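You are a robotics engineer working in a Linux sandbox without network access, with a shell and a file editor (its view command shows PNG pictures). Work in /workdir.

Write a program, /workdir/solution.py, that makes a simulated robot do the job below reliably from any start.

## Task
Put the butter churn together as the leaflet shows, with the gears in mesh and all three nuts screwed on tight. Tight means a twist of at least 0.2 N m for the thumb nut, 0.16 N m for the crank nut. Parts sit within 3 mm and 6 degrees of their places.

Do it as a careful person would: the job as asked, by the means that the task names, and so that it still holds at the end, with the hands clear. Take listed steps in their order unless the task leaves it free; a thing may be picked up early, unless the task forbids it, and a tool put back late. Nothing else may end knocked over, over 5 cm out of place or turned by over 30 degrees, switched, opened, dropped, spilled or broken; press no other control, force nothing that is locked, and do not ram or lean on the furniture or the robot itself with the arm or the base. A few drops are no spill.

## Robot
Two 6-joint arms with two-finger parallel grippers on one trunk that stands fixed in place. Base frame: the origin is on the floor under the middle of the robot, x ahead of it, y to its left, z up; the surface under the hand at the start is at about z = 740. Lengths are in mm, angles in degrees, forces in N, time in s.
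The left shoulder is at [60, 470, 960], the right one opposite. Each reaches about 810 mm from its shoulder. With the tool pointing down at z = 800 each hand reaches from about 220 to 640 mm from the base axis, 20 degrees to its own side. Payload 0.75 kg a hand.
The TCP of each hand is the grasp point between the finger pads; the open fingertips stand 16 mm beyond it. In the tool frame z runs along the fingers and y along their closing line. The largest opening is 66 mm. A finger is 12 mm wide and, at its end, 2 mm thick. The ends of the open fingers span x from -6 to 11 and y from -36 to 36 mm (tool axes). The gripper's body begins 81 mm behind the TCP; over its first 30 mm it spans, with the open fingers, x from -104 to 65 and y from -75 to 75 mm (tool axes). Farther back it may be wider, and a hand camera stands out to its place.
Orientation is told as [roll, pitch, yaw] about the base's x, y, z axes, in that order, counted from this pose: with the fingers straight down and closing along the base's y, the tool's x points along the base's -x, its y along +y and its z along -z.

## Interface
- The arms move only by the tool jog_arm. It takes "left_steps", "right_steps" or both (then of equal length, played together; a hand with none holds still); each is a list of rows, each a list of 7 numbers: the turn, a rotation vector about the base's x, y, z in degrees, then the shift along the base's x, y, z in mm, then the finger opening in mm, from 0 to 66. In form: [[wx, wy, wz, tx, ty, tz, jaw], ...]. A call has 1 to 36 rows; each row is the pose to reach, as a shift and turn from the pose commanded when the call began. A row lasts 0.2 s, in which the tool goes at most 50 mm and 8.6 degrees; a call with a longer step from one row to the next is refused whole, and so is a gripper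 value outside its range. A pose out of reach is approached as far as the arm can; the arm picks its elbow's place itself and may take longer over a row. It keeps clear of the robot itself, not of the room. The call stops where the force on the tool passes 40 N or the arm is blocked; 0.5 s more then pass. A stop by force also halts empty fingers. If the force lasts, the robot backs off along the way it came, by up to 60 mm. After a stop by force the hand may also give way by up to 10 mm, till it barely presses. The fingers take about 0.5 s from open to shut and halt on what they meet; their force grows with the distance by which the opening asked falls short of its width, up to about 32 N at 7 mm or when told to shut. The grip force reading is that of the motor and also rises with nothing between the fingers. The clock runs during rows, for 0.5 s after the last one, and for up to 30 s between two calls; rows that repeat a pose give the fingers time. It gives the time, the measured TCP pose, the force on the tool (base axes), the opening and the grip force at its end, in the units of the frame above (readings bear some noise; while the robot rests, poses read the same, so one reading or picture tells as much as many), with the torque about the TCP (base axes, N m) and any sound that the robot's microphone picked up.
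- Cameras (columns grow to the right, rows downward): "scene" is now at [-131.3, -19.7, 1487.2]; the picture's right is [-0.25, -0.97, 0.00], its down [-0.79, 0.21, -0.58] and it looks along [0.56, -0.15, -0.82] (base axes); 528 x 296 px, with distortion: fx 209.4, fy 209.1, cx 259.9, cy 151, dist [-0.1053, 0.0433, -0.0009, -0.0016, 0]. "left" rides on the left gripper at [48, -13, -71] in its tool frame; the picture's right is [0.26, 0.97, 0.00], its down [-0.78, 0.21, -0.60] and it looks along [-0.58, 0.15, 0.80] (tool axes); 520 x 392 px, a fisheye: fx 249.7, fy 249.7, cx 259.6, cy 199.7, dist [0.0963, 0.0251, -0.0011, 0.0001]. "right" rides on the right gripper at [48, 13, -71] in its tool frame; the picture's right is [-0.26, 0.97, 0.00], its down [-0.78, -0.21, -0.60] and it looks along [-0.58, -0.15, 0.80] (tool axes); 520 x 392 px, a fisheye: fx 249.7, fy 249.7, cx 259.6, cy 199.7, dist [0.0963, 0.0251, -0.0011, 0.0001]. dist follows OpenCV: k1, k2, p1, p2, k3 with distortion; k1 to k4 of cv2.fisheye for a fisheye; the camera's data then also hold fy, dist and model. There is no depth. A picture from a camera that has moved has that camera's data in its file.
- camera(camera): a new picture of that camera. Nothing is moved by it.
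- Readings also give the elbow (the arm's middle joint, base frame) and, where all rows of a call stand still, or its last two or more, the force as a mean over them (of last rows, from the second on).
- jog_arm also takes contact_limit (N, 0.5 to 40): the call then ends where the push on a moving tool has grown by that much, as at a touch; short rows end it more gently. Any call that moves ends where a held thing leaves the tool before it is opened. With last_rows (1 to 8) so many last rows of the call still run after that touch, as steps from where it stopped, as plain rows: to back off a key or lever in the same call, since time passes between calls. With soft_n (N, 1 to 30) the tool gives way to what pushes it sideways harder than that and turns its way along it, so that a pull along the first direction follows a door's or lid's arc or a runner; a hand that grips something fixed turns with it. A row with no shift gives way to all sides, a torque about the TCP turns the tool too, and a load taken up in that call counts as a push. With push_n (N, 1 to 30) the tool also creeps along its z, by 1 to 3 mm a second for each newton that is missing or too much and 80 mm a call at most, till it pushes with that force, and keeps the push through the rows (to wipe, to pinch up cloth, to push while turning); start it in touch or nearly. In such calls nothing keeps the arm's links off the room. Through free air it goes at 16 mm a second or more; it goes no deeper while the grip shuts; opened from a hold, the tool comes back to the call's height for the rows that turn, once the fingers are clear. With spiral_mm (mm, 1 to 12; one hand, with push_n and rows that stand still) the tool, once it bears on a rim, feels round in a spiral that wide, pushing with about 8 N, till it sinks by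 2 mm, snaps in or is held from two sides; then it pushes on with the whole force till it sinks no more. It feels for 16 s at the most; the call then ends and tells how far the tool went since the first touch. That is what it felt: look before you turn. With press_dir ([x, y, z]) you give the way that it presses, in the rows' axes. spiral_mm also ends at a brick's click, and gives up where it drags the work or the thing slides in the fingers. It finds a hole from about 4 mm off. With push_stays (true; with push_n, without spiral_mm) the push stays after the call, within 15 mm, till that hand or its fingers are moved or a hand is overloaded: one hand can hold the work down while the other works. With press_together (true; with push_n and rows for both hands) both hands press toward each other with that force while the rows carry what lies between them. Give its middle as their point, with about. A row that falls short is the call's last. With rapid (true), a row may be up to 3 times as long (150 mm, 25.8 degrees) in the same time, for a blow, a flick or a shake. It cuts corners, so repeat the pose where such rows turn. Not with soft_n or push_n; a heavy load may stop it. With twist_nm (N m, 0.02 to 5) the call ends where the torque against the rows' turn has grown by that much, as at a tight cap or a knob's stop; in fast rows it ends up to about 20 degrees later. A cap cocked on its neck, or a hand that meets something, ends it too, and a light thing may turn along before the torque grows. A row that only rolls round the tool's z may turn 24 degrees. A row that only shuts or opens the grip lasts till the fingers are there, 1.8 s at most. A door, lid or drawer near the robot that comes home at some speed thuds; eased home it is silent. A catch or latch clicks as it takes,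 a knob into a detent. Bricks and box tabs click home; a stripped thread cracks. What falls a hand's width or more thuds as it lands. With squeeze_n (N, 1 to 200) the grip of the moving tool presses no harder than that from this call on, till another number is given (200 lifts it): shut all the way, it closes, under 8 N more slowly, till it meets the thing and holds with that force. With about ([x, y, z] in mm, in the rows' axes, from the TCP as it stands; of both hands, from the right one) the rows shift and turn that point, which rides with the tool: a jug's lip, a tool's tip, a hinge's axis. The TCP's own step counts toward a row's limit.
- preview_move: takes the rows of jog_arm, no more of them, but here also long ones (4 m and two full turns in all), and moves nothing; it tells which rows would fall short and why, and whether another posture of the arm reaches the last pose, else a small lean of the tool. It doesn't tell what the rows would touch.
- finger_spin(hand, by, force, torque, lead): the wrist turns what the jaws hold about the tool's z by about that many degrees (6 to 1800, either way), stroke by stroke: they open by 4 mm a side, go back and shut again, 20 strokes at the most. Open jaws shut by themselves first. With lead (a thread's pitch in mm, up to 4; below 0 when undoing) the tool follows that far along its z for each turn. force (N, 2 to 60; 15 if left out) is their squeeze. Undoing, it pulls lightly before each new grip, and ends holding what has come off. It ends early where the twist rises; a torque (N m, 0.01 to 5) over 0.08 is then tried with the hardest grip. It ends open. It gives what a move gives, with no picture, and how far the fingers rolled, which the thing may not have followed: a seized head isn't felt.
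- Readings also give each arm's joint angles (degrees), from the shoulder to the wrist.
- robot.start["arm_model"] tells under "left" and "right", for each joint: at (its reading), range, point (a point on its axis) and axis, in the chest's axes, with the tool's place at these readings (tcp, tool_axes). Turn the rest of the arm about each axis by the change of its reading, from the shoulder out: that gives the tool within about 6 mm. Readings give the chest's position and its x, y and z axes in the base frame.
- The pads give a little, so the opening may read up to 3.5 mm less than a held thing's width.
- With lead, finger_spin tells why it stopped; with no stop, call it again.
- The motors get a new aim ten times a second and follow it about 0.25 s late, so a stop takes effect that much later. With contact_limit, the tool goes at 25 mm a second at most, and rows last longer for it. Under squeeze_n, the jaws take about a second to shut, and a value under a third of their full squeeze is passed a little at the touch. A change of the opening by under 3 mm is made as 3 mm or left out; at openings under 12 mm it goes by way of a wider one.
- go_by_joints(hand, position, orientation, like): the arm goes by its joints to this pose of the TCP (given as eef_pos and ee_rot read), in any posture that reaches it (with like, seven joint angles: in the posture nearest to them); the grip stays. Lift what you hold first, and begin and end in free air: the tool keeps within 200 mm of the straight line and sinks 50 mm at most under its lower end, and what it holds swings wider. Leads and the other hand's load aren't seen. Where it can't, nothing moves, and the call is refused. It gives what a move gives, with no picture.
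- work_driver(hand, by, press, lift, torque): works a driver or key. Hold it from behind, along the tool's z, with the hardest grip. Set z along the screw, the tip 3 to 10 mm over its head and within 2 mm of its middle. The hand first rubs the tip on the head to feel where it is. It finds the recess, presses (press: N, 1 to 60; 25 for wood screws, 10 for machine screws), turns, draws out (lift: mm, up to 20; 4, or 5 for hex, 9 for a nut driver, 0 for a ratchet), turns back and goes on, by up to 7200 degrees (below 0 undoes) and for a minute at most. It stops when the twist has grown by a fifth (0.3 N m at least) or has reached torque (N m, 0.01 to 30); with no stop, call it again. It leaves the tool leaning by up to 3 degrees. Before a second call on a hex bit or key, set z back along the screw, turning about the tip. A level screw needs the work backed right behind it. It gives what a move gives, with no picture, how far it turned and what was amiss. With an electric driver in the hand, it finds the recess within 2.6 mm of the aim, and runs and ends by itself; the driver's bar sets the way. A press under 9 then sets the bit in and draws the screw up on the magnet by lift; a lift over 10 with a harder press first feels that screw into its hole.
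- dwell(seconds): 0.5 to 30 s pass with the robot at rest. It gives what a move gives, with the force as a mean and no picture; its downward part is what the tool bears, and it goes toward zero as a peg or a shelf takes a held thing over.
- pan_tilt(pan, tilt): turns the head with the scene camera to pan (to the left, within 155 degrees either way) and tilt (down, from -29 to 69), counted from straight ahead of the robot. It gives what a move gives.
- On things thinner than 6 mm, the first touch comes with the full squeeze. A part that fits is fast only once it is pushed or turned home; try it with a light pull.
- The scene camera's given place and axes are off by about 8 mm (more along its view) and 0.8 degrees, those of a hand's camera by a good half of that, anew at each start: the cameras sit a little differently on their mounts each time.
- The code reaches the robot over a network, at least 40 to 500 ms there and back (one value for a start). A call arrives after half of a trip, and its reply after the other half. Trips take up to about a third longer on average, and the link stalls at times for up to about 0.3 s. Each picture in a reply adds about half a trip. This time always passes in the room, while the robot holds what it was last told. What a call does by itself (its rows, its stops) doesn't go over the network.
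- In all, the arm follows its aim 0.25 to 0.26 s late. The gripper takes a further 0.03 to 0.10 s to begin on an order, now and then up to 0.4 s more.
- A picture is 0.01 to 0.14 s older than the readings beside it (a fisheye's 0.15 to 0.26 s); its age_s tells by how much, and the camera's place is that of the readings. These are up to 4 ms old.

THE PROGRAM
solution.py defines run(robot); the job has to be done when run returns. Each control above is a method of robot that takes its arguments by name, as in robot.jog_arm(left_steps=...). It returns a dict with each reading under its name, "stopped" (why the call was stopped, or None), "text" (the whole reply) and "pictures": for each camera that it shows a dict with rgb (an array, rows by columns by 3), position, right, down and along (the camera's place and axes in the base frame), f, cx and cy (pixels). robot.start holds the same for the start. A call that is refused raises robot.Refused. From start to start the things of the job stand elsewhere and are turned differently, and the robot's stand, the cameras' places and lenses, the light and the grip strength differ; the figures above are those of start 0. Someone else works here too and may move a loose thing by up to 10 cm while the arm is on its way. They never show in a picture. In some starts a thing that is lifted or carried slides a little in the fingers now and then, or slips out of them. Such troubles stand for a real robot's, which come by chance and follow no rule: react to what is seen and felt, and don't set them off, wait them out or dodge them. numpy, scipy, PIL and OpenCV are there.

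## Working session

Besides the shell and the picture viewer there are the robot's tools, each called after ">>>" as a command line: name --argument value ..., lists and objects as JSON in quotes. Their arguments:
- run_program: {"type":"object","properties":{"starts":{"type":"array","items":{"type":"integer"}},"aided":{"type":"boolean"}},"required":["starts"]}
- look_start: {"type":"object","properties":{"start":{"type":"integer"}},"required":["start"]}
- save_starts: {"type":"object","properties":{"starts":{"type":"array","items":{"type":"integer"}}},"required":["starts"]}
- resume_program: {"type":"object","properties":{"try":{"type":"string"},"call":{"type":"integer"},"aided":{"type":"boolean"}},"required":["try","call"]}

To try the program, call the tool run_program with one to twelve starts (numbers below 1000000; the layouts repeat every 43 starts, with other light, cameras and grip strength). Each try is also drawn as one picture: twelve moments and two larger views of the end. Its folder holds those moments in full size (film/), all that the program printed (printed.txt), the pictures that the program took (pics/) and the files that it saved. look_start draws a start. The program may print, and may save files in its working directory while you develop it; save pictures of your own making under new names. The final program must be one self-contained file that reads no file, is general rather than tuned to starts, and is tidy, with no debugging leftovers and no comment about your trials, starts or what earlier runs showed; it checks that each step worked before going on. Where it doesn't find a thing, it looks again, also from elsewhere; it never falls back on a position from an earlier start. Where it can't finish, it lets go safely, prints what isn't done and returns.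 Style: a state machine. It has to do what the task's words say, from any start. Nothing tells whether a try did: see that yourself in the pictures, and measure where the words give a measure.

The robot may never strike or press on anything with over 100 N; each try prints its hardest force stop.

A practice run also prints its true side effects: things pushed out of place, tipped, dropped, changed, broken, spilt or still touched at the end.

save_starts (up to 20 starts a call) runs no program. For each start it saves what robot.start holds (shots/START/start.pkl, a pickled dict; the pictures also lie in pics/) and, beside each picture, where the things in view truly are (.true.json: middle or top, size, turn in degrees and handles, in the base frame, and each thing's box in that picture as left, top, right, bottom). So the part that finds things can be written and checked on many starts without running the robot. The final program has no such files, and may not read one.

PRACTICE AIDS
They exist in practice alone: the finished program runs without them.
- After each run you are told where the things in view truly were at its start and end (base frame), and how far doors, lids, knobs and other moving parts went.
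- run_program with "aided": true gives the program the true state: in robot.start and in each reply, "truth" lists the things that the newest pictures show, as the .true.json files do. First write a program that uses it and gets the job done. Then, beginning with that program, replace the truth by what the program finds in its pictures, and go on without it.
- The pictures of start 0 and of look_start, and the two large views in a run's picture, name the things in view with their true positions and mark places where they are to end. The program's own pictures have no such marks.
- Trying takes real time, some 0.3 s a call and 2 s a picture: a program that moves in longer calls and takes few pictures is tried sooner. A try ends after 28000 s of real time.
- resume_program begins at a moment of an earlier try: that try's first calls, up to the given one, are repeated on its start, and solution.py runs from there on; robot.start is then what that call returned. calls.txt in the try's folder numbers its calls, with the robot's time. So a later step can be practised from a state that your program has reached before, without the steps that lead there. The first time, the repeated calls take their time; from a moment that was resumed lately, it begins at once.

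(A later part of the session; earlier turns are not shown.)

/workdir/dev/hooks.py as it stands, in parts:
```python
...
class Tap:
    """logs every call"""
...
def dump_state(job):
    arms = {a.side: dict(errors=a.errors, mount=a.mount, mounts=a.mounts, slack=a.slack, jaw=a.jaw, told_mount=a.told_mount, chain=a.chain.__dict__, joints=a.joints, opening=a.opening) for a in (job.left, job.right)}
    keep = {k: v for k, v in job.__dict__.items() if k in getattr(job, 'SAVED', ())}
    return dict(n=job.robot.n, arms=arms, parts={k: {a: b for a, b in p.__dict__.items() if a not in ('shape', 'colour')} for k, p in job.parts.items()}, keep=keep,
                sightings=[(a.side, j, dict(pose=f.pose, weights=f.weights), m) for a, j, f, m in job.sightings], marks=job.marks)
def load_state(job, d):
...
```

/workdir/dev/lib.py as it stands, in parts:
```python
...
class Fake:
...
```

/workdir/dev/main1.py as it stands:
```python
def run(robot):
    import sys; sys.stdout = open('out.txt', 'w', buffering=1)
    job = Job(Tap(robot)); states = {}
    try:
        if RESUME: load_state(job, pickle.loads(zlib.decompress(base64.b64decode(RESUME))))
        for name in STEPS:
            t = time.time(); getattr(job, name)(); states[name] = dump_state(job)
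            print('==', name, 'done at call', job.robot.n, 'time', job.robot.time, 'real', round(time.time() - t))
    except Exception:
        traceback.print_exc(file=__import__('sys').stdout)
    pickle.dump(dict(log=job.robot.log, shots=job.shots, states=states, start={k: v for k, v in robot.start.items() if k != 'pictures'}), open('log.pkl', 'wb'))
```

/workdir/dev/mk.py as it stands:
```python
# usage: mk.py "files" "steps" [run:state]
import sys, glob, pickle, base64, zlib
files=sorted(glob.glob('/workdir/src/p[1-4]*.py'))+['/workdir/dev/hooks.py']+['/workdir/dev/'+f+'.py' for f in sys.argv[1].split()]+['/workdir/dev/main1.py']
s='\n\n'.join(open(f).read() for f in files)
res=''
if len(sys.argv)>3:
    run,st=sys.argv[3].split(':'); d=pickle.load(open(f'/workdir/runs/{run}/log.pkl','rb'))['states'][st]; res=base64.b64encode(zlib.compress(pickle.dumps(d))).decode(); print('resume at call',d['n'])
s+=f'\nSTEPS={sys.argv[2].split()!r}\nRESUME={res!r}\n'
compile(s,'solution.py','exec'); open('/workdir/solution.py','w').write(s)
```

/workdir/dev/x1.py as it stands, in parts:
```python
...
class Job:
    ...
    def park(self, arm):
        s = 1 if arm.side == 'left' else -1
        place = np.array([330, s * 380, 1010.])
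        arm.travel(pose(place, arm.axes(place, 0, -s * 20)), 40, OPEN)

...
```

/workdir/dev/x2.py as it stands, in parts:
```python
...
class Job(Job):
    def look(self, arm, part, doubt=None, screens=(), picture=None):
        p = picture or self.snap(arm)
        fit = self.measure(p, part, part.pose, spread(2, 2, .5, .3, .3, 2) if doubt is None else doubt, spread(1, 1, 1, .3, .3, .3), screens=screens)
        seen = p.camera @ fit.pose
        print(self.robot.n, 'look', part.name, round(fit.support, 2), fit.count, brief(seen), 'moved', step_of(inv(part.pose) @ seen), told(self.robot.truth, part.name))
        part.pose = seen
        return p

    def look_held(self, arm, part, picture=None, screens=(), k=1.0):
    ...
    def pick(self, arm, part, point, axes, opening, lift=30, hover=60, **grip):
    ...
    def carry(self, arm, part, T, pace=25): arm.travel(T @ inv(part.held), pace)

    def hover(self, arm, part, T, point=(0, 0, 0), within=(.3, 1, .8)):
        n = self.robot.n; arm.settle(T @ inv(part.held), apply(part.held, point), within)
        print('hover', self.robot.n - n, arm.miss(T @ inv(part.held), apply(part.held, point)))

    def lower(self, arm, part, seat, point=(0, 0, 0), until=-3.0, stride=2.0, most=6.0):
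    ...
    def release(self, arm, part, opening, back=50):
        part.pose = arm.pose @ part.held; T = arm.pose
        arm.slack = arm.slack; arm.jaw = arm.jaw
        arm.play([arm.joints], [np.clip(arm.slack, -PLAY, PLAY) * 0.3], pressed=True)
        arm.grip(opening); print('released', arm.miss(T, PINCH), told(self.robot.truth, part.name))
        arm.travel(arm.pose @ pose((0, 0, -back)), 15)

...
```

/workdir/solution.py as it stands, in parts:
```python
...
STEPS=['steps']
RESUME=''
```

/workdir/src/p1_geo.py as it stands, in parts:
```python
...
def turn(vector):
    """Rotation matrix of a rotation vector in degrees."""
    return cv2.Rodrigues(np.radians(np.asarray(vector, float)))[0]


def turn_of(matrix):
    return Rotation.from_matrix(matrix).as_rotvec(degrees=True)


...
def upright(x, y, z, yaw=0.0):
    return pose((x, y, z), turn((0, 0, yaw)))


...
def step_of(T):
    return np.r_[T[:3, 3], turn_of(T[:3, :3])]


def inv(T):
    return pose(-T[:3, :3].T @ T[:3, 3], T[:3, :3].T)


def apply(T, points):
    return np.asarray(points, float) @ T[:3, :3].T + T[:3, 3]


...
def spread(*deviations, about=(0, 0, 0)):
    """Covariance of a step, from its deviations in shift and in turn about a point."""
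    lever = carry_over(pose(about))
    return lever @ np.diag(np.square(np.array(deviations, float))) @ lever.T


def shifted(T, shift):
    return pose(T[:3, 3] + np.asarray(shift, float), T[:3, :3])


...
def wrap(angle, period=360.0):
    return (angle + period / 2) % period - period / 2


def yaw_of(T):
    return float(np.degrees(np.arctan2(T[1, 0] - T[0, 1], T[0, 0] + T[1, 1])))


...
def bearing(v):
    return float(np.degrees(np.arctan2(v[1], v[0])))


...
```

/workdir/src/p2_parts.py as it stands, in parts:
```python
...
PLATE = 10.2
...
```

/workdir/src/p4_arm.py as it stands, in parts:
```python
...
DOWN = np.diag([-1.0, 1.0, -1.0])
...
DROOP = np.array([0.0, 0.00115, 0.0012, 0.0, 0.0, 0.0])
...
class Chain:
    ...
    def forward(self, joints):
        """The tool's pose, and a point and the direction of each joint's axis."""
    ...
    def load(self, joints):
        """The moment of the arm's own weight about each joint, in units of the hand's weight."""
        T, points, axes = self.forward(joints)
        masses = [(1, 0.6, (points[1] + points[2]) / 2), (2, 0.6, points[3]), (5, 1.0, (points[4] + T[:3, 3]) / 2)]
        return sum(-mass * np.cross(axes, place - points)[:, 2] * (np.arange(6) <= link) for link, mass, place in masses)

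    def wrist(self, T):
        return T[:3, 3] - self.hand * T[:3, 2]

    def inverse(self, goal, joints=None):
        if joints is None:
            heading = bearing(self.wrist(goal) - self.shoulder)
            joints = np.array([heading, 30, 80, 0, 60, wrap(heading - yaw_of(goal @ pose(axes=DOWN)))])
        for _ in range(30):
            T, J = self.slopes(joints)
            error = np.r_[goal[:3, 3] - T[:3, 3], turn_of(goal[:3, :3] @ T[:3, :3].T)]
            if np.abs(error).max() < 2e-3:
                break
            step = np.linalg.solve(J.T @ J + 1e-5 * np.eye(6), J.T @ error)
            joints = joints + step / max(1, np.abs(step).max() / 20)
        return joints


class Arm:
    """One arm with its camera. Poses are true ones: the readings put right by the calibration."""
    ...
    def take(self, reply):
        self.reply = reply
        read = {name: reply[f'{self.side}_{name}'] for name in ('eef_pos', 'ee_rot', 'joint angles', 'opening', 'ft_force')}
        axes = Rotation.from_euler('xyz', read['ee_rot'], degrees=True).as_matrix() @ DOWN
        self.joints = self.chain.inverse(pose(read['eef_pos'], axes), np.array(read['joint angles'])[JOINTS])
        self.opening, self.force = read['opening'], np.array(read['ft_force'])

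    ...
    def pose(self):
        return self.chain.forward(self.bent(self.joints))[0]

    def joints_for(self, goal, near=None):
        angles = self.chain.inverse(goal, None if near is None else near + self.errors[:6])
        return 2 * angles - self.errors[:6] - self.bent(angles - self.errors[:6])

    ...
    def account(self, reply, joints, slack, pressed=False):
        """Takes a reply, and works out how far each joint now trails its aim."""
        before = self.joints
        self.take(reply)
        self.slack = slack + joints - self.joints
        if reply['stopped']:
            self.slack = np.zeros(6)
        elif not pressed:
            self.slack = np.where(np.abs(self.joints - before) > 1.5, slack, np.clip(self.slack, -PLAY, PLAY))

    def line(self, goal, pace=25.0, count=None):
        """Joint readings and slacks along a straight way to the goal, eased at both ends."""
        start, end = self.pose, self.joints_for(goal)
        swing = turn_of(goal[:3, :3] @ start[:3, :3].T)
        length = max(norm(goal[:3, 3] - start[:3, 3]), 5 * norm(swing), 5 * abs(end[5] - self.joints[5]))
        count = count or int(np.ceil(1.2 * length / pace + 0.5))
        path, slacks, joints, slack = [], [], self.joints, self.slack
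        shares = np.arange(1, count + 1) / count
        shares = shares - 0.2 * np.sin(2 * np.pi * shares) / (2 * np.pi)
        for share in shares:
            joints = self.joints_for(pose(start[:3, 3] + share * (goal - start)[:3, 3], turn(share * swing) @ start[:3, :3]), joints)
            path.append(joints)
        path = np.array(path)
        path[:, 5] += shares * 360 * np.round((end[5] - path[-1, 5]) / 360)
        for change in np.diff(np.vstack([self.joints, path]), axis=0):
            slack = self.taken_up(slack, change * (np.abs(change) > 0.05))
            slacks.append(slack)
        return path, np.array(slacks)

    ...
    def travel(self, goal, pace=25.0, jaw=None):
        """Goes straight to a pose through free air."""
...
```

View /workdir/runs/008_start0/film.png

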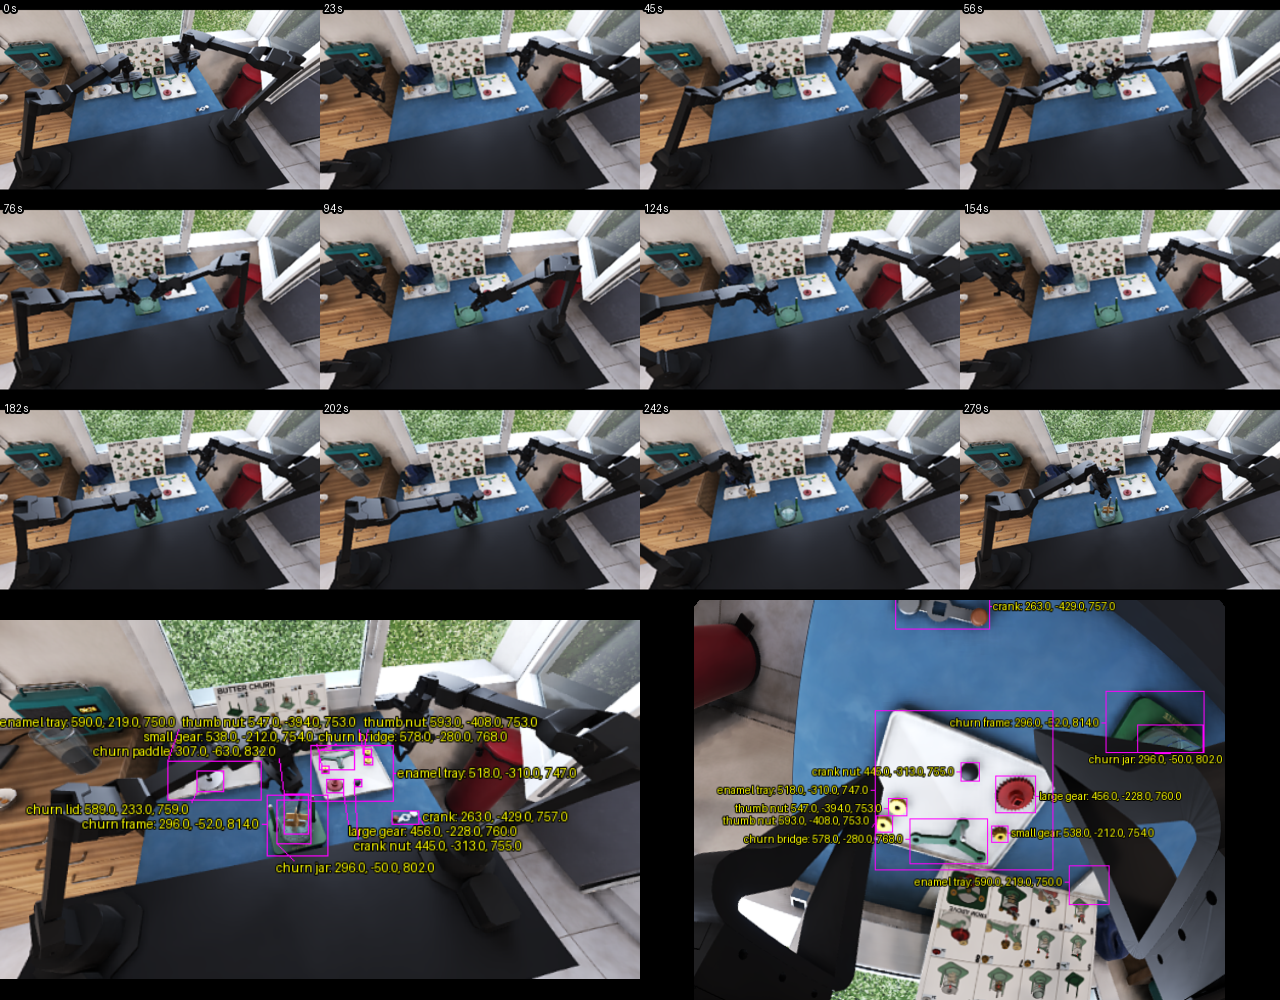

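```bash
cd /workdir; python3 - <<'E'
import re
s=open('src/p4_arm.py').read()
s=s.replace("""            heading = bearing(self.wrist(goal) - self.shoulder)
            joints = np.array([heading, 30, 80, 0, 60, wrap(heading - yaw_of(goal @ pose(axes=DOWN)))])
""","""            heading, sense = bearing(self.wrist(goal) - self.shoulder), np.sign(self.axes[0, 2])
            joints = np.array([sense * heading, 30, 80, 0, 60, sense * wrap(heading - yaw_of(goal @ pose(axes=DOWN)))])
""")
s=s.replace("""        start, end = self.pose, self.joints_for(goal)
""","""        start, end = self.pose, self.joints_for(goal)
        end[5] = wrap(end[5])
""")
s=s.replace("""        if reply['stopped']:
            self.slack = np.zeros(6)
""","""        if 'out of reach' in reply['text'] or "would meet the robot" in reply['text']:
            reply['stopped'] = reply['stopped'] or 'out of reach'
        if reply['stopped']:
            self.slack = np.zeros(6)
""")
open('src/p4_arm.py','w').write(s)
E
cd dev; python3 - <<'E'
from lib import *
st=pickle.load(open('../shots/0/start.pkl','rb'))
for side in ('left','right'):
    m=st['arm_model'][side]; print(side, m['range'], np.array(m['axis']).round(2).tolist())
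    a=Arm(Fake(st),side); print(a.joints, a.joints_for(a.pose))
    s=1 if side=='left' else -1
    for roll in (-150,-70,0,70,150):
        p=np.array([300,-45,900.]); print(roll,a.joints_for(pose(p,a.axes(p,10,roll))))
E
cat > x2b.py <<'E'
class Job(Job):
    def transit(self, arm, part, T, floor, pace=25):
        now = arm.pose @ part.held
        if now[2, 3] < floor - 5: self.carry(arm, part, shifted(now, (0, 0, floor - now[2, 3])), pace)
        self.carry(arm, part, shifted(T, (0, 0, max(floor - T[2, 3], 0))), pace)

    def paddle(self):
        arm, paddle, frame = self.left, self.parts['paddle'], self.parts['frame']
        arm.travel(shifted(arm.pose, (0, 0, 60)), 30)
        h = bearing(paddle.pose[:3, 3] - arm.chain.shoulder); y0 = yaw_of(paddle.pose) - h
        axes = turn((0, 0, h)) @ turn((0, -20, 0)) @ DOWN
        self.pick(arm, paddle, (0, 0, 112), axes, 36, lift=40, hover=70)
        h = bearing(frame.pose[:3, 3] - arm.chain.shoulder)
        seat = lambda z: upright(*apply(frame.pose, (0, 0, PLATE + 4 + z)), h + y0)
        self.transit(arm, paddle, seat(108), 885)
        p = self.look_held(arm, paddle); self.look(arm, frame, picture=p)
        self.carry(arm, paddle, seat(25), 15)
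        p = self.look_held(arm, paddle, k=.5); self.look(arm, frame, picture=p)
        self.hover(arm, paddle, seat(18), within=(.6, 2, 1.5))
        self.lower(arm, paddle, seat(0), until=-6)
        self.look_held(arm, paddle, k=.3)
        self.release(arm, paddle, 36, 60)
        p = self.look(arm, paddle, spread(1, 1, 1, 4, 4, 4)); self.look(arm, frame, picture=p); print(step_of(inv(frame.pose) @ paddle.pose))
E
cd ..; python3 dev/mk.py "x1 x2 x2b" "paddle" 008_start0:jar
```

```text
left [[-175.0, 175.0], [-104.0, 70.0], [0.0, 0.0], [2.0, 178.0], [-175.0, 175.0], [-105.0, 126.0], [-175.0, 175.0]] [[0.0, 0.0, -1.0], [0.84, 0.55, 0.0], [0.0, 0.0, 0.0], [0.84, 0.55, 0.0], [-0.55, 0.84, -0.0], [0.84, 0.55, -0.0], [0.01, -0.02, 1.0]]
[56.73 38.95 51.06  0.04 91.46 56.27] [56.73 38.95 51.06  0.04 91.46 56.27]
-150 [  65.01   40.02   60.5    -0.02   69.44 -150.04]
-70 [ 65.02  40.03  60.49  -0.05  69.5  -70.03]
0 [65.01 40.03 60.48  0.   69.53 -0.05]
70 [65.01 40.03 60.49  0.05 69.5  69.93]
150 [ 65.01  40.02  60.5    0.03  69.44 149.94]
right [[-175.0, 175.0], [-104.0, 70.0], [0.0, 0.0], [2.0, 178.0], [-175.0, 175.0], [-105.0, 126.0], [-175.0, 175.0]] [[0.0, 0.0, 1.0], [-0.56, 0.83, 0.0], [0.0, 0.0, 0.0], [-0.56, 0.83, 0.0], [0.83, 0.56, -0.09], [-0.56, 0.83, 0.0], [-0.02, -0.01, -1.0]]
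[34.01  0.05 95.19  0.08 85.96 33.76] [34.01  0.05 95.19  0.08 85.96 33.76]
-150 [ 60.53  23.83  88.44   0.02  57.7  149.93]
-70 [60.53 23.85 88.4   0.05 57.77 69.92]
0 [60.55 23.85 88.4  -0.   57.8  -0.04]
70 [ 60.55  23.83  88.42  -0.06  57.76 -70.01]
150 [  60.54   23.82   88.45   -0.03   57.69 -150.03]
resume at call 107
```

>>> resume_program --try "008_start0" --call 107 --aided true

```text
start 0: the program crashed; ended at 209 s after 0 calls; force stops 0; side effects: none; picture: runs/010_start0/film.png
truly, at the start (base frame, mm): churn frame middle [523.0, -60.0, 814.0], turned -90.0 degrees; churn jar middle [591.0, 101.0, 796.0], turned -90.0 degrees; churn paddle middle [589.0, 348.0, 817.0], turned -90.0 degrees; churn lid middle [589.0, 234.0, 759.0], turned -90.0 degrees; churn bridge middle [578.0, -280.0, 768.0], turned -90.0 degrees; small gear middle [538.0, -212.0, 754.0], turned -90.0 degrees; large gear middle [456.0, -228.0, 760.0], turned -90.0 degrees; crank middle [263.0, -429.0, 757.0], turned 99.0 degrees; thumb nut middle [593.0, -408.0, 753.0], turned -90.0 degrees; thumb nut middle [547.0, -394.0, 753.0], turned 178.0 degrees; crank nut middle [445.0, -313.0, 755.0], turned 26.0 degrees; enamel tray middle [518.0, -310.0, 747.0], turned -90.0 degrees; enamel tray middle [589.0, 220.0, 750.0], turned -90.0 degrees; butter churn leaflet middle [748.0, -60.0, 873.0], turned -90.0 degrees
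truly, at the end (base frame, mm): churn frame middle [297.0, -53.0, 814.0], turned -87.0 degrees; churn jar middle [297.0, -53.0, 802.0], turned -130.0 degrees; churn paddle middle [590.0, 347.0, 817.0], turned -90.0 degrees; churn lid middle [590.0, 233.0, 759.0], turned -90.0 degrees; churn bridge middle [578.0, -280.0, 768.0], turned -90.0 degrees; small gear middle [538.0, -212.0, 754.0], turned -90.0 degrees; large gear middle [456.0, -228.0, 760.0], turned -90.0 degrees; crank middle [263.0, -429.0, 757.0], turned 99.0 degrees; thumb nut middle [593.0, -408.0, 753.0], turned -90.0 degrees; thumb nut middle [547.0, -394.0, 753.0], turned 178.0 degrees; crank nut middle [445.0, -313.0, 755.0], turned 26.0 degrees; enamel tray middle [518.0, -310.0, 747.0], turned -90.0 degrees
truly, parts that move: radio tuning knob turns from 0 (shut) to 270 (open) degrees: 0 at the start, 0 to 0 on the way, 0 at the end
Traceback (most recent call last):
  File "solution.py", line 1148, in run
    job = Job(Tap(robot)); states = {}
  File "solution.py", line 922, in __init__
    self.left, self.right = Arm(robot, 'left'), Arm(robot, 'right')
                                                ~~~^^^^^^^^^^^^^^^^
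  File "solution.py", line 666, in __init__
    self.told_mount = inv(self.chain.forward(self.joints)[0]) @ Picture(start['pictures'][side]).told
                                                                        ~~~~~~~~~~~~~~~~~^^^^^^
KeyError: 'right'
```

```bash
cd /workdir; cat > dev/mk.py <<'E'
# usage: mk.py "files" "steps" [run:state]
import sys, glob, pickle, base64, zlib, numpy as np
files=sorted(glob.glob('/workdir/src/p[1-4]*.py'))+['/workdir/dev/hooks.py']+['/workdir/dev/'+f+'.py' for f in sys.argv[1].split()]+['/workdir/dev/main1.py']
s='\n\n'.join(open(f).read() for f in files)
res=''
if len(sys.argv)>3:
    run,st=sys.argv[3].split(':'); L=pickle.load(open(f'/workdir/runs/{run}/log.pkl','rb')); d=L['states'][st]
    start=L['start']
    if 'pictures' not in start:
        start['pictures']=pickle.load(open('/workdir/shots/0/start.pkl','rb'))['pictures']
    for p in start['pictures'].values(): p['rgb']=np.zeros((4,4,3),np.uint8)
    d['start']=start
    res=base64.b64encode(zlib.compress(pickle.dumps(d))).decode(); print('resume',run,'at call',d['n'])
s+=f'\nSTEPS={sys.argv[2].split()!r}\nRESUME={res!r}\n'
compile(s,'solution.py','exec'); open('/workdir/solution.py','w').write(s)
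E
cat > dev/main1.py <<'E'
def run(robot):
    import sys; sys.stdout = open('out.txt', 'w', buffering=1)
    tap = Tap(robot); states = {}
    saved = pickle.loads(zlib.decompress(base64.b64decode(RESUME))) if RESUME else None
    if saved: tap.start = saved['start']
    job = Job(tap)
    try:
        if saved: load_state(job, saved)
        for name in STEPS:
            t = time.time(); getattr(job, name)(); states[name] = dump_state(job)
            print('==', name, 'done at call', job.robot.n, 'time', job.robot.time, 'real', round(time.time() - t))
    except Exception:
        traceback.print_exc(file=__import__('sys').stdout)
    pickle.dump(dict(log=job.robot.log, shots=job.shots, states=states, start=tap.start), open('log.pkl', 'wb'))
E
python3 dev/mk.py "x1 x2 x2b" "paddle" 008_start0:jar
```

```text
resume 008_start0 at call 107
```

>>> resume_program --try "008_start0" --call 107 --aided true

```text
start 0: the program ran to its end; ended at 282 s after 49 calls; force stops 0; side effects: none; picture: runs/011_start0/film.png
truly, at the start (base frame, mm): churn frame middle [523.0, -60.0, 814.0], turned -90.0 degrees; churn jar middle [591.0, 101.0, 796.0], turned -90.0 degrees; churn paddle middle [589.0, 348.0, 817.0], turned -90.0 degrees; churn lid middle [589.0, 234.0, 759.0], turned -90.0 degrees; churn bridge middle [578.0, -280.0, 768.0], turned -90.0 degrees; small gear middle [538.0, -212.0, 754.0], turned -90.0 degrees; large gear middle [456.0, -228.0, 760.0], turned -90.0 degrees; crank middle [263.0, -429.0, 757.0], turned 99.0 degrees; thumb nut middle [593.0, -408.0, 753.0], turned -90.0 degrees; thumb nut middle [547.0, -394.0, 753.0], turned 178.0 degrees; crank nut middle [445.0, -313.0, 755.0], turned 26.0 degrees; enamel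 tray middle [518.0, -310.0, 747.0], turned -90.0 degrees; enamel tray middle [589.0, 220.0, 750.0], turned -90.0 degrees; butter churn leaflet middle [748.0, -60.0, 873.0], turned -90.0 degrees
truly, at the end (base frame, mm): churn frame middle [297.0, -53.0, 814.0], turned -87.0 degrees; churn jar middle [297.0, -53.0, 802.0], turned -131.0 degrees; churn paddle middle [297.0, -54.0, 829.0], turned -143.0 degrees; churn lid middle [589.0, 233.0, 759.0], turned -90.0 degrees; churn bridge middle [578.0, -280.0, 768.0], turned -90.0 degrees; small gear middle [538.0, -212.0, 754.0], turned -90.0 degrees; large gear middle [456.0, -228.0, 760.0], turned -90.0 degrees; crank middle [263.0, -429.0, 757.0], turned 99.0 degrees; thumb nut middle [593.0, -408.0, 753.0], turned -90.0 degrees; thumb nut middle [547.0, -394.0, 753.0], turned 178.0 degrees; crank nut middle [445.0, -313.0, 755.0], turned 26.0 degrees; enamel tray middle [518.0, -310.0, 747.0], turned -90.0 degrees; enamel tray middle [590.0, 219.0, 750.0], turned -89.0 degrees
truly, parts that move: radio tuning knob turns from 0 (shut) to 270 (open) degrees: 0 at the start, 0 to 0 on the way, 0 at the end; radio volume knob turns from 0 (shut) to 270 (open) degrees: 0 at the start, 0 to 0 on the way, 0 at the end
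```

```bash
cd /workdir; cat runs/011_start0/out.txt; ls runs/011_start0/pics | head; head -3 runs/011_start0/calls.txt | cut -c1-200; tail -2 runs/011_start0/calls.txt | cut -c1-200
```

```text
110 look paddle 0.72 595 (583.6,354.4,747.0 yaw -88.6 tilt 0.1) moved [-6.39 -5.37  0.96 -0.1   0.03  1.44] [([590.0, 347.0], [746.0, 887.0], -90.0, 0)]
112 look paddle 0.74 630 (584.0,354.7,747.8 yaw -88.7 tilt 0.0) moved [-0.29  0.36  0.85  0.12 -0.02 -0.12] [([590.0, 347.0], [746.0, 887.0], -90.0, 0)]
[-0.87  1.81 -8.25  0.11  0.72  0.26]
settled 3 [-0.25 -0.15  0.48 -0.5  -0.15  0.2 ]
grip 8.6 32.0 [-0.33  0.07  0.39 -0.41 -0.17  0.24] []
119 held paddle 0.75 578 change [ 0.08  1.07  0.42  0.56 -0.01 -0.53] (582.2,355.2,786.8 yaw -89.1 tilt 0.2) open 8.7 [([589.0, 348.0], [784.0, 926.0], -90.0, 0)]
122 held paddle 0.76 577 change [-0.18  0.08 -0.11  0.07  0.04 -0.29] (291.8,-49.0,882.6 yaw -143.2 tilt 0.2) open 8.7 [([294.0, -54.0], [881.0, 1023.0], -144.0, 0)]
122 look frame 0.39 346 (292.7,-48.5,741.2 yaw 3.7 tilt 0.3) moved [-3.21 -0.07 -0.29 -0.08  0.56 -0.67] [([297.0, -53.0], [740.0, 888.0], -87.0, 0)]
124 held paddle 0.75 575 change [-0.06  0.06 -0.11  0.04  0.04 -0.08] (293.9,-47.1,779.0 yaw -142.6 tilt 0.2) open 8.7 [([295.0, -52.0], [778.0, 920.0], -143.0, 0)]
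124 look frame 0.53 455 (295.1,-48.5,741.6 yaw 4.2 tilt 0.3) moved [ 2.43 -0.15  0.42  0.01 -0.44  0.43] [([297.0, -53.0], [740.0, 888.0], -87.0, 0)]
hover 10 [ 0.22  1.37 -0.93  0.35  0.34  0.15]
   lower 135 2.0 [  0.18  -1.52 -18.51  -0.22   0.42   0.23] [ 1.7 -3.9 -3.2] [] [([296.0, -52.0], [773.0, 915.0], -144.0, 0)]
   lower 136 4.0 [ -1.87   1.69 -19.35   0.43   0.69  -0.06] [ 0.7 -1.4  1.8] [] [([297.0, -54.0], [774.0, 916.0], -143.0, 1)]
   lower 137 6.0 [ -0.5    1.62 -17.25   0.49   0.34  -0.72] [ 1.3 -1.2  3.5] [] [([297.0, -54.0], [772.0, 914.0], -143.0, 0)]
   lower 138 3.894568939761257 [ -1.78   0.54 -16.78   0.21   0.7    0.01] [ 1.5 -2.9  1.8] [] [([297.0, -53.0], [771.0, 913.0], -143.0, 1)]
   lower 139 5.894568939761257 [ -1.55   1.03 -15.36   0.34   0.65  -0.04] [ 0.5 -1.7  2.7] [] [([297.0, -53.0], [770.0, 912.0], -143.0, 1)]
   lower 140 4.476489008668523 [ -1.38   0.73 -15.07   0.25   0.61  -0.05] [-1.4  2.1  1.1] [] [([297.0, -53.0], [769.0, 912.0], -143.0, 1)]
   lower 141 6.476489008668523 [ -0.34  -0.56 -10.81  -0.08   0.37  -0.01] [-2.7  6.4  0.6] [] [([296.0, -52.0], [766.0, 907.0], -143.0, 0)]
   lower 142 2.217285788941581 [  0.66   2.54 -10.45   0.47   0.1   -0.41] [-3.1  6.5  0.4] [] [([296.0, -55.0], [765.0, 907.0], -143.0, 0)]
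   lower 143 4.217285788941581 [-0.82 -0.75 -8.46 -0.26  0.3  -0.31] [-3.8 10.5 -0.4] [] [([297.0, -53.0], [763.0, 905.0], -143.0, 0)]
   lower 144 2.233086149455403 [-0.85  0.25 -7.16 -0.13  0.27 -0.67] [-4.   8.3  0.1] [] [([297.0, -53.0], [762.0, 903.0], -143.0, 0)]
   lower 145 2.0 [-1.49  1.86 -7.33  0.15  0.39 -0.67] [-1.7  2.8  2.5] [] [([297.0, -54.0], [762.0, 904.0], -143.0, 0)]
   lower 146 4.0 [-0.54  0.75 -4.96 -0.09  0.18 -0.63] [-3.   5.1  1.3] [] [([297.0, -54.0], [760.0, 901.0], -143.0, 0)]
   lower 147 2.0 [ 0.11  0.03 -4.48 -0.24  0.02 -0.7 ] [-4.   8.2  0.3] [] [([296.0, -53.0], [759.0, 901.0], -143.0, 0)]
   lower 148 4.0 [-0.21  0.36 -3.11 -0.37  0.06 -0.64] [-4.7 11.1  2.7] [] [([296.0, -54.0], [758.0, 900.0], -143.0, 0)]
   lower 149 2.6343665955458846 [-0.85  0.88 -3.3  -0.32  0.18 -0.37] [-2.5  4.3  1.8] [] [([297.0, -54.0], [758.0, 900.0], -143.0, 0)]
   lower 150 4.634366595545885 [-0.84  1.26 -3.18 -0.19  0.13 -0.53] [-3.9  9.5  3.7] [] [([297.0, -54.0], [758.0, 900.0], -143.0, 0)]
   lower 151 6.634366595545885 [-1.03  2.16 -3.18 -0.09  0.17 -0.53] [-4.2  8.5  5.6] [] [([297.0, -55.0], [757.0, 900.0], -143.0, 1)]
152 held paddle 0.73 579 change [-0.68 -0.96  0.01 -0.47  0.37 -0.35] (296.0,-49.5,758.9 yaw -142.4 tilt 0.7) open 8.7 [([297.0, -55.0], [757.0, 900.0], -143.0, 1)]
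released [-1.07 -0.03 -0.23 -0.11  0.26  0.09] [([297.0, -54.0], [758.0, 899.0], -143.0, 0)]
156 look paddle 0.77 630 (296.3,-49.0,758.8 yaw -142.3 tilt 0.3) moved [-0.56 -0.21 -0.2   0.35 -0.29  0.01] [([297.0, -54.0], [758.0, 899.0], -143.0, 0)]
156 look frame 0.63 554 (295.2,-48.1,741.4 yaw 4.2 tilt 0.3) moved [ 0.12  0.41 -0.13  0.07  0.07  0.03] [([297.0, -53.0], [740.0, 888.0], -87.0, 0)]
[   1.12   -0.95   17.33    0.02    0.01 -146.54]
== paddle done at call 156 time 281.2 real 42
134_left.json
134_left.png
137_left.json
137_left.png
139_left.json
139_left.png
147_left.json
147_left.png
151_left.json
151_left.png
1 3.7 s jog_arm
2 6.7 s jog_arm
3 10.3 s jog_arm
155 281.2 s jog_arm
156 281.5 s camera
```

```bash
cd /workdir; cat > dev/x4.py <<'E'
class Job(Job):
    def rep(self):
        arm = self.right
        place = np.array([300, -60, 960.]); arm.travel(pose(place, arm.axes(place, 0, 0)), 30)
        ch = arm.chain
        self.cmd = arm.joints - DROOP * ch.load(arm.joints) + arm.slack
        def go(path, hold=2):
            O = ch.forward(self.cmd)[0]; rows = []
            for q in path:
                T = ch.forward(q)[0]; rows.append([*map(float, turn_of(T[:3, :3] @ O[:3, :3].T)), *map(float, T[:3, 3] - O[:3, 3]), 66.])
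            r = self.robot.jog_arm(right_steps=rows + rows[-1:] * hold); arm.take(r); self.cmd = path[-1]
            return arm.joints
        q0 = self.cmd.copy(); T0 = ch.forward(q0)[0]; R = arm.axes(place) @ DOWN
        def report(name, L):
            E = np.array([q - c for q, c in L]); P = np.array([R.T @ (ch.forward(q)[0] - ch.forward(c)[0])[:3, 3] for q, c in L])
            print(name, 'joint mean', E.mean(0), 'sd', E.std(0), ' pos mean', P.mean(0), 'sd', P.std(0)); print(P.T)
        rnd = np.random.default_rng(0)
        def ik(d, base=q0): return ch.inverse(shifted(ch.forward(base)[0], d), base)
        for name, h, n, jit in (('same 15/4', 15, 4, 0), ('jit 15/4', 15, 4, 1), ('jit 30/3', 30, 3, 1), ('jit 30/10', 30, 10, 1)):
            L = []
            for k in range(8):
                c = ik(np.r_[rnd.uniform(-1.5, 1.5, 2) * jit, 0])
                L.append((go([ik((0, 0, h / 2), c), ik((0, 0, h), c), ik((0, 0, h), c), ik((0, 0, h), c)] + [ik((0, 0, h * (1 - (i + 1) / n)), c) for i in range(n)]), c))
            report(name, L)
        for name, amp, n in (('joint 3/3', 1, 3), ('joint 3/8', 1, 8)):
            L = []; d = np.array([1.2, -3, -2.5, 1.5, 1.5, 2]) * amp
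            for k in range(8):
                c = ik(np.r_[rnd.uniform(-1.5, 1.5, 2), 0])
                L.append((go([c + d / 2, c + d, c + d, c + d] + [c + d * (1 - (i + 1) / n) for i in range(n)]), c))
            report(name, L)
        for name, n, rep in (('dither 16', 16, 1), ('dither 30', 30, 1), ('dither 14x2', 14, 2)):
            L = []; d = np.array([.6, 1.6, 1.4, .7, .7, .9])
            for k in range(8):
                c = ik(np.r_[rnd.uniform(-1.5, 1.5, 2), 0])
                L.append((go([c + d * (-1) ** i * (1 - i / n) for i in range(n + 1) for _ in range(rep)]), c))
            report(name, L)
E
python3 dev/mk.py "x1 x2 x2b x4" "rep" 008_start0:jar
```

```text
resume 008_start0 at call 107
```

>>> resume_program --try "008_start0" --call 107 --aided true

```text
start 0: the program ran to its end; ended at 213 s after 1 calls; force stops 1, the hardest at 42 N; side effects: none; picture: runs/012_start0/film.png
truly, at the start (base frame, mm): churn frame middle [523.0, -60.0, 814.0], turned -90.0 degrees; churn jar middle [591.0, 101.0, 796.0], turned -90.0 degrees; churn paddle middle [589.0, 348.0, 817.0], turned -90.0 degrees; churn lid middle [589.0, 234.0, 759.0], turned -90.0 degrees; churn bridge middle [578.0, -280.0, 768.0], turned -90.0 degrees; small gear middle [538.0, -212.0, 754.0], turned -90.0 degrees; large gear middle [456.0, -228.0, 760.0], turned -90.0 degrees; crank middle [263.0, -429.0, 757.0], turned 99.0 degrees; thumb nut middle [593.0, -408.0, 753.0], turned -90.0 degrees; thumb nut middle [547.0, -394.0, 753.0], turned 178.0 degrees; crank nut middle [445.0, -313.0, 755.0], turned 26.0 degrees; enamel tray middle [518.0, -310.0, 747.0], turned -90.0 degrees; enamel tray middle [589.0, 220.0, 750.0], turned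 -90.0 degrees; butter churn leaflet middle [748.0, -60.0, 873.0], turned -90.0 degrees
truly, at the end (base frame, mm): churn frame middle [297.0, -53.0, 814.0], turned -87.0 degrees; churn jar middle [297.0, -53.0, 802.0], turned -130.0 degrees; churn paddle middle [590.0, 347.0, 817.0], turned -90.0 degrees; churn lid middle [590.0, 233.0, 759.0], turned -90.0 degrees; churn bridge middle [578.0, -280.0, 768.0], turned -90.0 degrees; small gear middle [538.0, -212.0, 754.0], turned -90.0 degrees; large gear middle [456.0, -228.0, 760.0], turned -90.0 degrees; crank middle [263.0, -429.0, 757.0], turned 99.0 degrees; thumb nut middle [593.0, -408.0, 753.0], turned -90.0 degrees; thumb nut middle [547.0, -394.0, 753.0], turned 178.0 degrees; crank nut middle [445.0, -313.0, 755.0], turned 26.0 degrees; enamel tray middle [518.0, -310.0, 747.0], turned -90.0 degrees; butter churn leaflet middle [748.0, -60.0, 873.0], turned -90.0 degrees; enamel tray middle [591.0, 219.0, 750.0], turned -90.0 degrees
```

```bash
cd /workdir; cat runs/012_start0/out.txt
```

```text
Traceback (most recent call last):
  File "solution.py", line 1193, in run
    t = time.time(); getattr(job, name)(); states[name] = dump_state(job)
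                     ~~~~~~~~~~~~~~~~~~^^
  File "solution.py", line 1149, in rep
    place = np.array([300, -60, 960.]); arm.travel(pose(place, arm.axes(place, 0, 0)), 30)
                                        ~~~~~~~~~~^^^^^^^^^^^^^^^^^^^^^^^^^^^^^^^^^^^^^^^^
  File "solution.py", line 763, in travel
    raise Trouble(f'the {self.side} arm was stopped: {reply["stopped"]}')
<run_path>.Trouble: the right arm was stopped: stopped in row 13 (right hand): the force on the tool passed its limit at 42 N (the readings are from after the stop) (hand on the other arm); the commanded pose is now the measured one
```

```bash
cd /workdir; sed -i 's/        arm = self.right$/        arm = self.right; self.left.travel(shifted(self.left.pose, (0, 0, 80))); self.park(self.left)/' dev/x4.py; python3 dev/mk.py "x1 x2 x2b x4" "rep" 008_start0:jar
```

```text
resume 008_start0 at call 107
```

>>> resume_program --try "008_start0" --call 107 --aided true

```text
start 0: the program ran to its end; ended at 521 s after 75 calls; force stops 0; side effects: none; picture: runs/013_start0/film.png
truly, at the start (base frame, mm): churn frame middle [523.0, -60.0, 814.0], turned -90.0 degrees; churn jar middle [591.0, 101.0, 796.0], turned -90.0 degrees; churn paddle middle [589.0, 348.0, 817.0], turned -90.0 degrees; churn lid middle [589.0, 234.0, 759.0], turned -90.0 degrees; churn bridge middle [578.0, -280.0, 768.0], turned -90.0 degrees; small gear middle [538.0, -212.0, 754.0], turned -90.0 degrees; large gear middle [456.0, -228.0, 760.0], turned -90.0 degrees; crank middle [263.0, -429.0, 757.0], turned 99.0 degrees; thumb nut middle [593.0, -408.0, 753.0], turned -90.0 degrees; thumb nut middle [547.0, -394.0, 753.0], turned 178.0 degrees; crank nut middle [445.0, -313.0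, 755.0], turned 26.0 degrees; enamel tray middle [518.0, -310.0, 747.0], turned -90.0 degrees; enamel tray middle [589.0, 220.0, 750.0], turned -90.0 degrees; butter churn leaflet middle [748.0, -60.0, 873.0], turned -90.0 degrees
truly, at the end (base frame, mm): churn frame middle [297.0, -53.0, 814.0], turned -87.0 degrees; churn jar middle [297.0, -53.0, 802.0], turned -130.0 degrees; churn paddle middle [590.0, 347.0, 817.0], turned -90.0 degrees; churn lid middle [590.0, 233.0, 759.0], turned -90.0 degrees; churn bridge middle [578.0, -280.0, 768.0], turned -90.0 degrees; small gear middle [538.0, -212.0, 754.0], turned -90.0 degrees; large gear middle [456.0, -228.0, 760.0], turned -90.0 degrees; crank middle [263.0, -429.0, 757.0], turned 99.0 degrees; thumb nut middle [593.0, -408.0, 753.0], turned -90.0 degrees; thumb nut middle [547.0, -394.0, 753.0], turned 178.0 degrees; crank nut middle [445.0, -313.0, 755.0], turned 26.0 degrees; coffee jug middle [627.0, 600.0, 975.0], turned 0.0 degrees; enamel tray middle [518.0, -310.0, 747.0], turned -90.0 degrees; enamel tray middle [591.0, 219.0, 750.0], turned -90.0 degrees; radio tuning knob middle [749.0, 541.0, 956.0], turned to 0.0 degrees (shut 0.0, open 270.0)
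truly, parts that move: radio tuning knob turns from 0 (shut) to 270 (open) degrees: 0 at the start, 0 to 0 on the way, 0 at the end
```

```bash
cd /workdir; cat runs/013_start0/out.txt
```

```text
same 15/4 joint mean [-0.27  0.2   0.49 -0.2  -0.37 -0.34] sd [0.01 0.04 0.31 0.03 0.16 0.02]  pos mean [-0.79 -2.87 -4.25] sd [0.88 0.07 1.48]
[[-1.54  0.31 -0.77  0.39 -1.58 -0.58 -0.28 -2.25]
 [-2.72 -2.91 -2.85 -2.86 -2.86 -2.97 -2.91 -2.9 ]
 [-4.46 -2.46 -4.96 -2.06 -5.76 -3.76 -3.76 -6.76]]
jit 15/4 joint mean [-0.23  0.24  0.26 -0.23 -0.21 -0.29] sd [0.07 0.16 0.15 0.04 0.12 0.07]  pos mean [-0.38 -2.68 -3.4 ] sd [0.32 0.53 1.88]
[[-0.4   0.06 -0.29 -0.6  -0.06 -0.16 -0.53 -1.03]
 [-1.95 -3.41 -3.63 -2.62 -2.38 -2.39 -2.76 -2.34]
 [-0.66 -3.36 -5.96 -2.76 -3.16 -0.86 -4.66 -5.76]]
jit 30/3 joint mean [-0.27  0.35  0.45 -0.23 -0.33 -0.24] sd [0.1  0.12 0.27 0.03 0.13 0.1 ]  pos mean [-0.73 -3.03 -5.25] sd [0.8  0.75 2.06]
[[-1.92 -2.1  -0.15 -0.51 -0.4  -0.17  0.25 -0.85]
 [-3.98 -2.61 -3.46 -1.65 -2.62 -2.52 -3.55 -3.84]
 [-7.26 -8.36 -2.76 -4.36 -5.96 -6.06 -1.76 -5.46]]
jit 30/10 joint mean [-0.25  0.36  0.57 -0.24 -0.37 -0.23] sd [0.1  0.16 0.18 0.03 0.09 0.12]  pos mean [-1.11 -2.9  -5.98] sd [0.6  0.92 1.77]
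[[ 0.06 -1.78 -1.08 -1.85 -0.52 -1.09 -1.51 -1.08]
 [-4.27 -1.75 -1.49 -2.89 -3.46 -2.81 -2.57 -3.99]
 [-4.16 -7.36 -6.36 -8.16 -3.46 -7.56 -7.06 -3.76]]
joint 3/3 joint mean [-0.04 -0.27  0.76 -0.12 -0.52  0.08] sd [0.16 0.22 0.41 0.07 0.32 0.17]  pos mean [-1.44 -0.72 -1.75] sd [1.03 1.16 1.13]
[[-1.24 -1.57 -1.41 -3.63 -2.04 -0.99 -0.91  0.23]
 [ 1.28 -1.35 -0.8  -2.68 -1.02  0.15 -1.59  0.23]
 [-3.26 -1.06 -3.26 -2.06 -0.06 -0.36 -2.26 -1.66]]
joint 3/8 joint mean [-0.04 -0.16  0.63 -0.19 -0.43  0.06] sd [0.07 0.11 0.21 0.05 0.11 0.19]  pos mean [-1.2  -1.02 -1.98] sd [0.74 0.63 0.51]
[[-1.52 -1.99 -0.79 -0.28 -1.95 -1.81  0.1  -1.38]
 [-0.77 -0.68 -0.84 -0.9  -0.01 -1.28 -1.36 -2.34]
 [-1.66 -2.66 -1.36 -1.86 -2.66 -1.56 -1.56 -2.56]]
dither 16 joint mean [-0.26  0.63  1.05 -0.29 -0.48 -0.23] sd [0.13 0.2  0.25 0.05 0.12 0.18]  pos mean [ -2.78  -3.06 -10.66] sd [1.13 1.03 1.08]
[[ -4.42  -3.09  -3.11  -0.82  -2.91  -3.88  -1.27  -2.75]
 [ -3.77  -2.39  -2.21  -4.49  -1.21  -4.06  -3.58  -2.8 ]
 [-11.76 -11.06 -11.86 -10.46  -8.56 -10.06  -9.86 -11.66]]
dither 30 joint mean [-0.26  0.6   1.07 -0.25 -0.45 -0.31] sd [0.1  0.14 0.07 0.03 0.13 0.17]  pos mean [ -2.98  -2.95 -10.52] sd [0.49 0.78 1.2 ]
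[[ -3.67  -2.04  -3.54  -2.79  -2.84  -3.1   -2.62  -3.24]
 [ -4.13  -2.35  -2.86  -2.96  -2.86  -3.98  -1.52  -2.94]
 [-11.16 -10.16  -9.66 -11.86 -12.36  -9.96 -10.66  -8.36]]
dither 14x2 joint mean [-0.2   0.47  1.05 -0.21 -0.49 -0.18] sd [0.15 0.18 0.27 0.05 0.16 0.19]  pos mean [-2.75 -2.36 -9.37] sd [0.93 1.27 0.96]
[[ -2.85  -2.97  -2.93  -2.89  -3.97  -0.9   -3.7   -1.76]
 [ -5.37  -1.4   -2.69  -2.28  -1.3   -2.84  -1.37  -1.64]
 [ -9.06 -10.96 -10.56  -7.66  -9.06  -9.56  -8.86  -9.26]]
== rep done at call 182 time 520.5 real 95
```

```bash
cd /workdir; cat dev/x3.py; head -c 5000 runs/009_start0/out.txt; python3 - <<'E'
import pickle
L=pickle.load(open('/workdir/runs/013_start0/log.pkl','rb'))['log']
print(L[-1]['rep']['text'])
E
```

```text
class Job(Job):
    def steps(self):
        arms = (self.left, self.right); rng = np.random.default_rng(1)
        for arm, s in zip(arms, (1, -1)):
            self.park(arm)
            place = np.array([480, s * 130, 900.]); arm.travel(pose(place, arm.axes(place, 0, 0)), 40, 20)
        def go(dc, hold):
            rows = {}
            for a in arms:
                rows[a.side + '_steps'] = a.rows_for([a.joints + dc], [a.slack], 20) * (1 + hold)
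            r = self.robot.jog_arm(**rows); note('jog', dc, r)
        def note(kind, dc, r):
            for a in arms: a.take(r)
            self.trace.append((kind, dc, r['time_s'], [a.joints for a in arms]))
        self.trace = []; self.SAVED = ('trace',)
        for k in range(6): note('dwell', np.zeros(6), self.robot.dwell(seconds=0.5))
        for k in range(8): go(np.zeros(6), 1)
        for k in range(6): note('dwell', np.zeros(6), self.robot.dwell(seconds=0.5))
        for sign in (1, 1, -1, -1, 1):
            go(sign * np.array([1, 1.5, -1.5, 1, 1, 1]), 0)
            for k in range(4): note('dwell', np.zeros(6), self.robot.dwell(seconds=0.5))
        for sign in (1, -1):
            for k in range(14):
                go(sign * np.array([1, 2, -2, 1, 1, 1]) * 0.12, 0); note('dwell', np.zeros(6), self.robot.dwell(seconds=1))
== steps done at call 105 time 147.1 real 42
time_s: 520.5
left_eef_pos: [340.1, 374.9, 1019.6]
left_ee_rot: [-0.3, -4.0, -40.5]
left_ft_force: [1.0, -0.2, -0.1]
left_mean force: [0.18, 0.02, -0.04]
left_ft_torque: [0.03, -0.01, -0.02]
left_opening: 65.7
left_grasp_force: 0.1
left_joint angles: [17.6, -13.7, 0.0, 112.6, 1.8, 77.5, -23.4]
left_elbow: [47.0, 474.1, 1266.1]
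right_eef_pos: [298.0, -62.8, 960.5]
right_ee_rot: [3.6, 1.2, 51.1]
right_ft_force: [4.0, 6.1, 1.1]
right_mean force: [2.82, 5.11, 0.58]
right_ft_torque: [-0.06, 0.07, -0.06]
right_opening: 65.7
right_grasp_force: 0.0
right_joint angles: [58.1, 24.4, 0.0, 74.9, 3.7, 81.5, 6.4]
right_elbow: [154.0, -319.0, 1209.1]
right joints allow a turn about the tool's z of: [160.0, -180.0]
chest position: [-0.0, 0.0, 960.0]
chest axes: [[1.0, 0.0, 0.0], [0.0, 1.0, 0.0], [0.0, 0.0, 1.0]]
head pan, tilt: [-14.6, 54.9]
```

```bash
cd /workdir; cat > dev/x4.py <<'E'
class Job(Job):
    def rep(self):
        arm = self.right; self.left.travel(shifted(self.left.pose, (0, 0, 80))); self.park(self.left)
        place = np.array([310, -60, 920.]); arm.travel(shifted(arm.pose, (0, 200, 0))); arm.travel(pose(place, arm.axes(place, 0, 0)), 30)
        ch = arm.chain
        self.cmd = arm.joints - DROOP * ch.load(arm.joints) + arm.slack
        def go(path, hold=1):
            O = ch.forward(self.cmd)[0]; rows = []
            for q in path:
                T = ch.forward(q)[0]; rows.append([*map(float, turn_of(T[:3, :3] @ O[:3, :3].T)), *map(float, T[:3, 3] - O[:3, 3]), 66.])
            r = self.robot.jog_arm(right_steps=rows + rows[-1:] * hold); arm.take(r); self.cmd = path[-1]
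            return arm.joints
        self.trace = []; self.SAVED = ('trace',)
        for j, d in ((3, .08), (4, .08), (0, .06), (1, .15)):
            for s, n in ((1, 12), (-1, 18), (1, 14)):
                for k in range(n):
                    go([self.cmd + np.eye(6)[j] * d * s]); self.trace.append((self.cmd, arm.joints, arm.force))
E
python3 dev/mk.py "x1 x2 x2b x4" "rep" 008_start0:jar
```

```text
resume 008_start0 at call 107
```

>>> resume_program --try "008_start0" --call 107 --aided true

```text
start 0: the program ran to its end; ended at 431 s after 180 calls; force stops 0; side effects: none; picture: runs/014_start0/film.png
truly, at the start (base frame, mm): churn frame middle [523.0, -60.0, 814.0], turned -90.0 degrees; churn jar middle [591.0, 101.0, 796.0], turned -90.0 degrees; churn paddle middle [589.0, 348.0, 817.0], turned -90.0 degrees; churn lid middle [589.0, 234.0, 759.0], turned -90.0 degrees; churn bridge middle [578.0, -280.0, 768.0], turned -90.0 degrees; small gear middle [538.0, -212.0, 754.0], turned -90.0 degrees; large gear middle [456.0, -228.0, 760.0], turned -90.0 degrees; crank middle [263.0, -429.0, 757.0], turned 99.0 degrees; thumb nut middle [593.0, -408.0, 753.0], turned -90.0 degrees; thumb nut middle [547.0, -394.0, 753.0], turned 178.0 degrees; crank nut middle [445.0, -313.0, 755.0], turned 26.0 degrees; enamel tray middle [518.0, -310.0, 747.0], turned -90.0 degrees; enamel tray middle [589.0, 220.0, 750.0], turned -90.0 degrees; butter churn leaflet middle [748.0, -60.0, 873.0], turned -90.0 degrees
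truly, at the end (base frame, mm): churn frame middle [297.0, -53.0, 814.0], turned -87.0 degrees; churn jar middle [297.0, -53.0, 802.0], turned -130.0 degrees; churn paddle middle [590.0, 347.0, 817.0], turned -90.0 degrees; churn lid middle [590.0, 233.0, 759.0], turned -90.0 degrees; churn bridge middle [578.0, -280.0, 768.0], turned -90.0 degrees; small gear middle [538.0, -212.0, 754.0], turned -90.0 degrees; large gear middle [456.0, -228.0, 760.0], turned -90.0 degrees; crank middle [263.0, -429.0, 757.0], turned 99.0 degrees; thumb nut middle [547.0, -394.0, 753.0], turned 178.0 degrees; crank nut middle [445.0, -313.0, 755.0], turned 26.0 degrees; coffee jug middle [627.0, 600.0, 975.0], turned 0.0 degrees; enamel tray middle [518.0, -310.0, 747.0], turned -90.0 degrees; enamel tray middle [591.0, 219.0, 750.0], turned -90.0 degrees; butter churn leaflet middle [748.0, -60.0, 873.0], turned -90.0 degrees; radio tuning knob middle [749.0, 541.0, 956.0], turned to 0.0 degrees (shut 0.0, open 270.0)
truly, parts that move: radio tuning knob turns from 0 (shut) to 270 (open) degrees: 0 at the start, 0 to 0 on the way, 0 at the end
```

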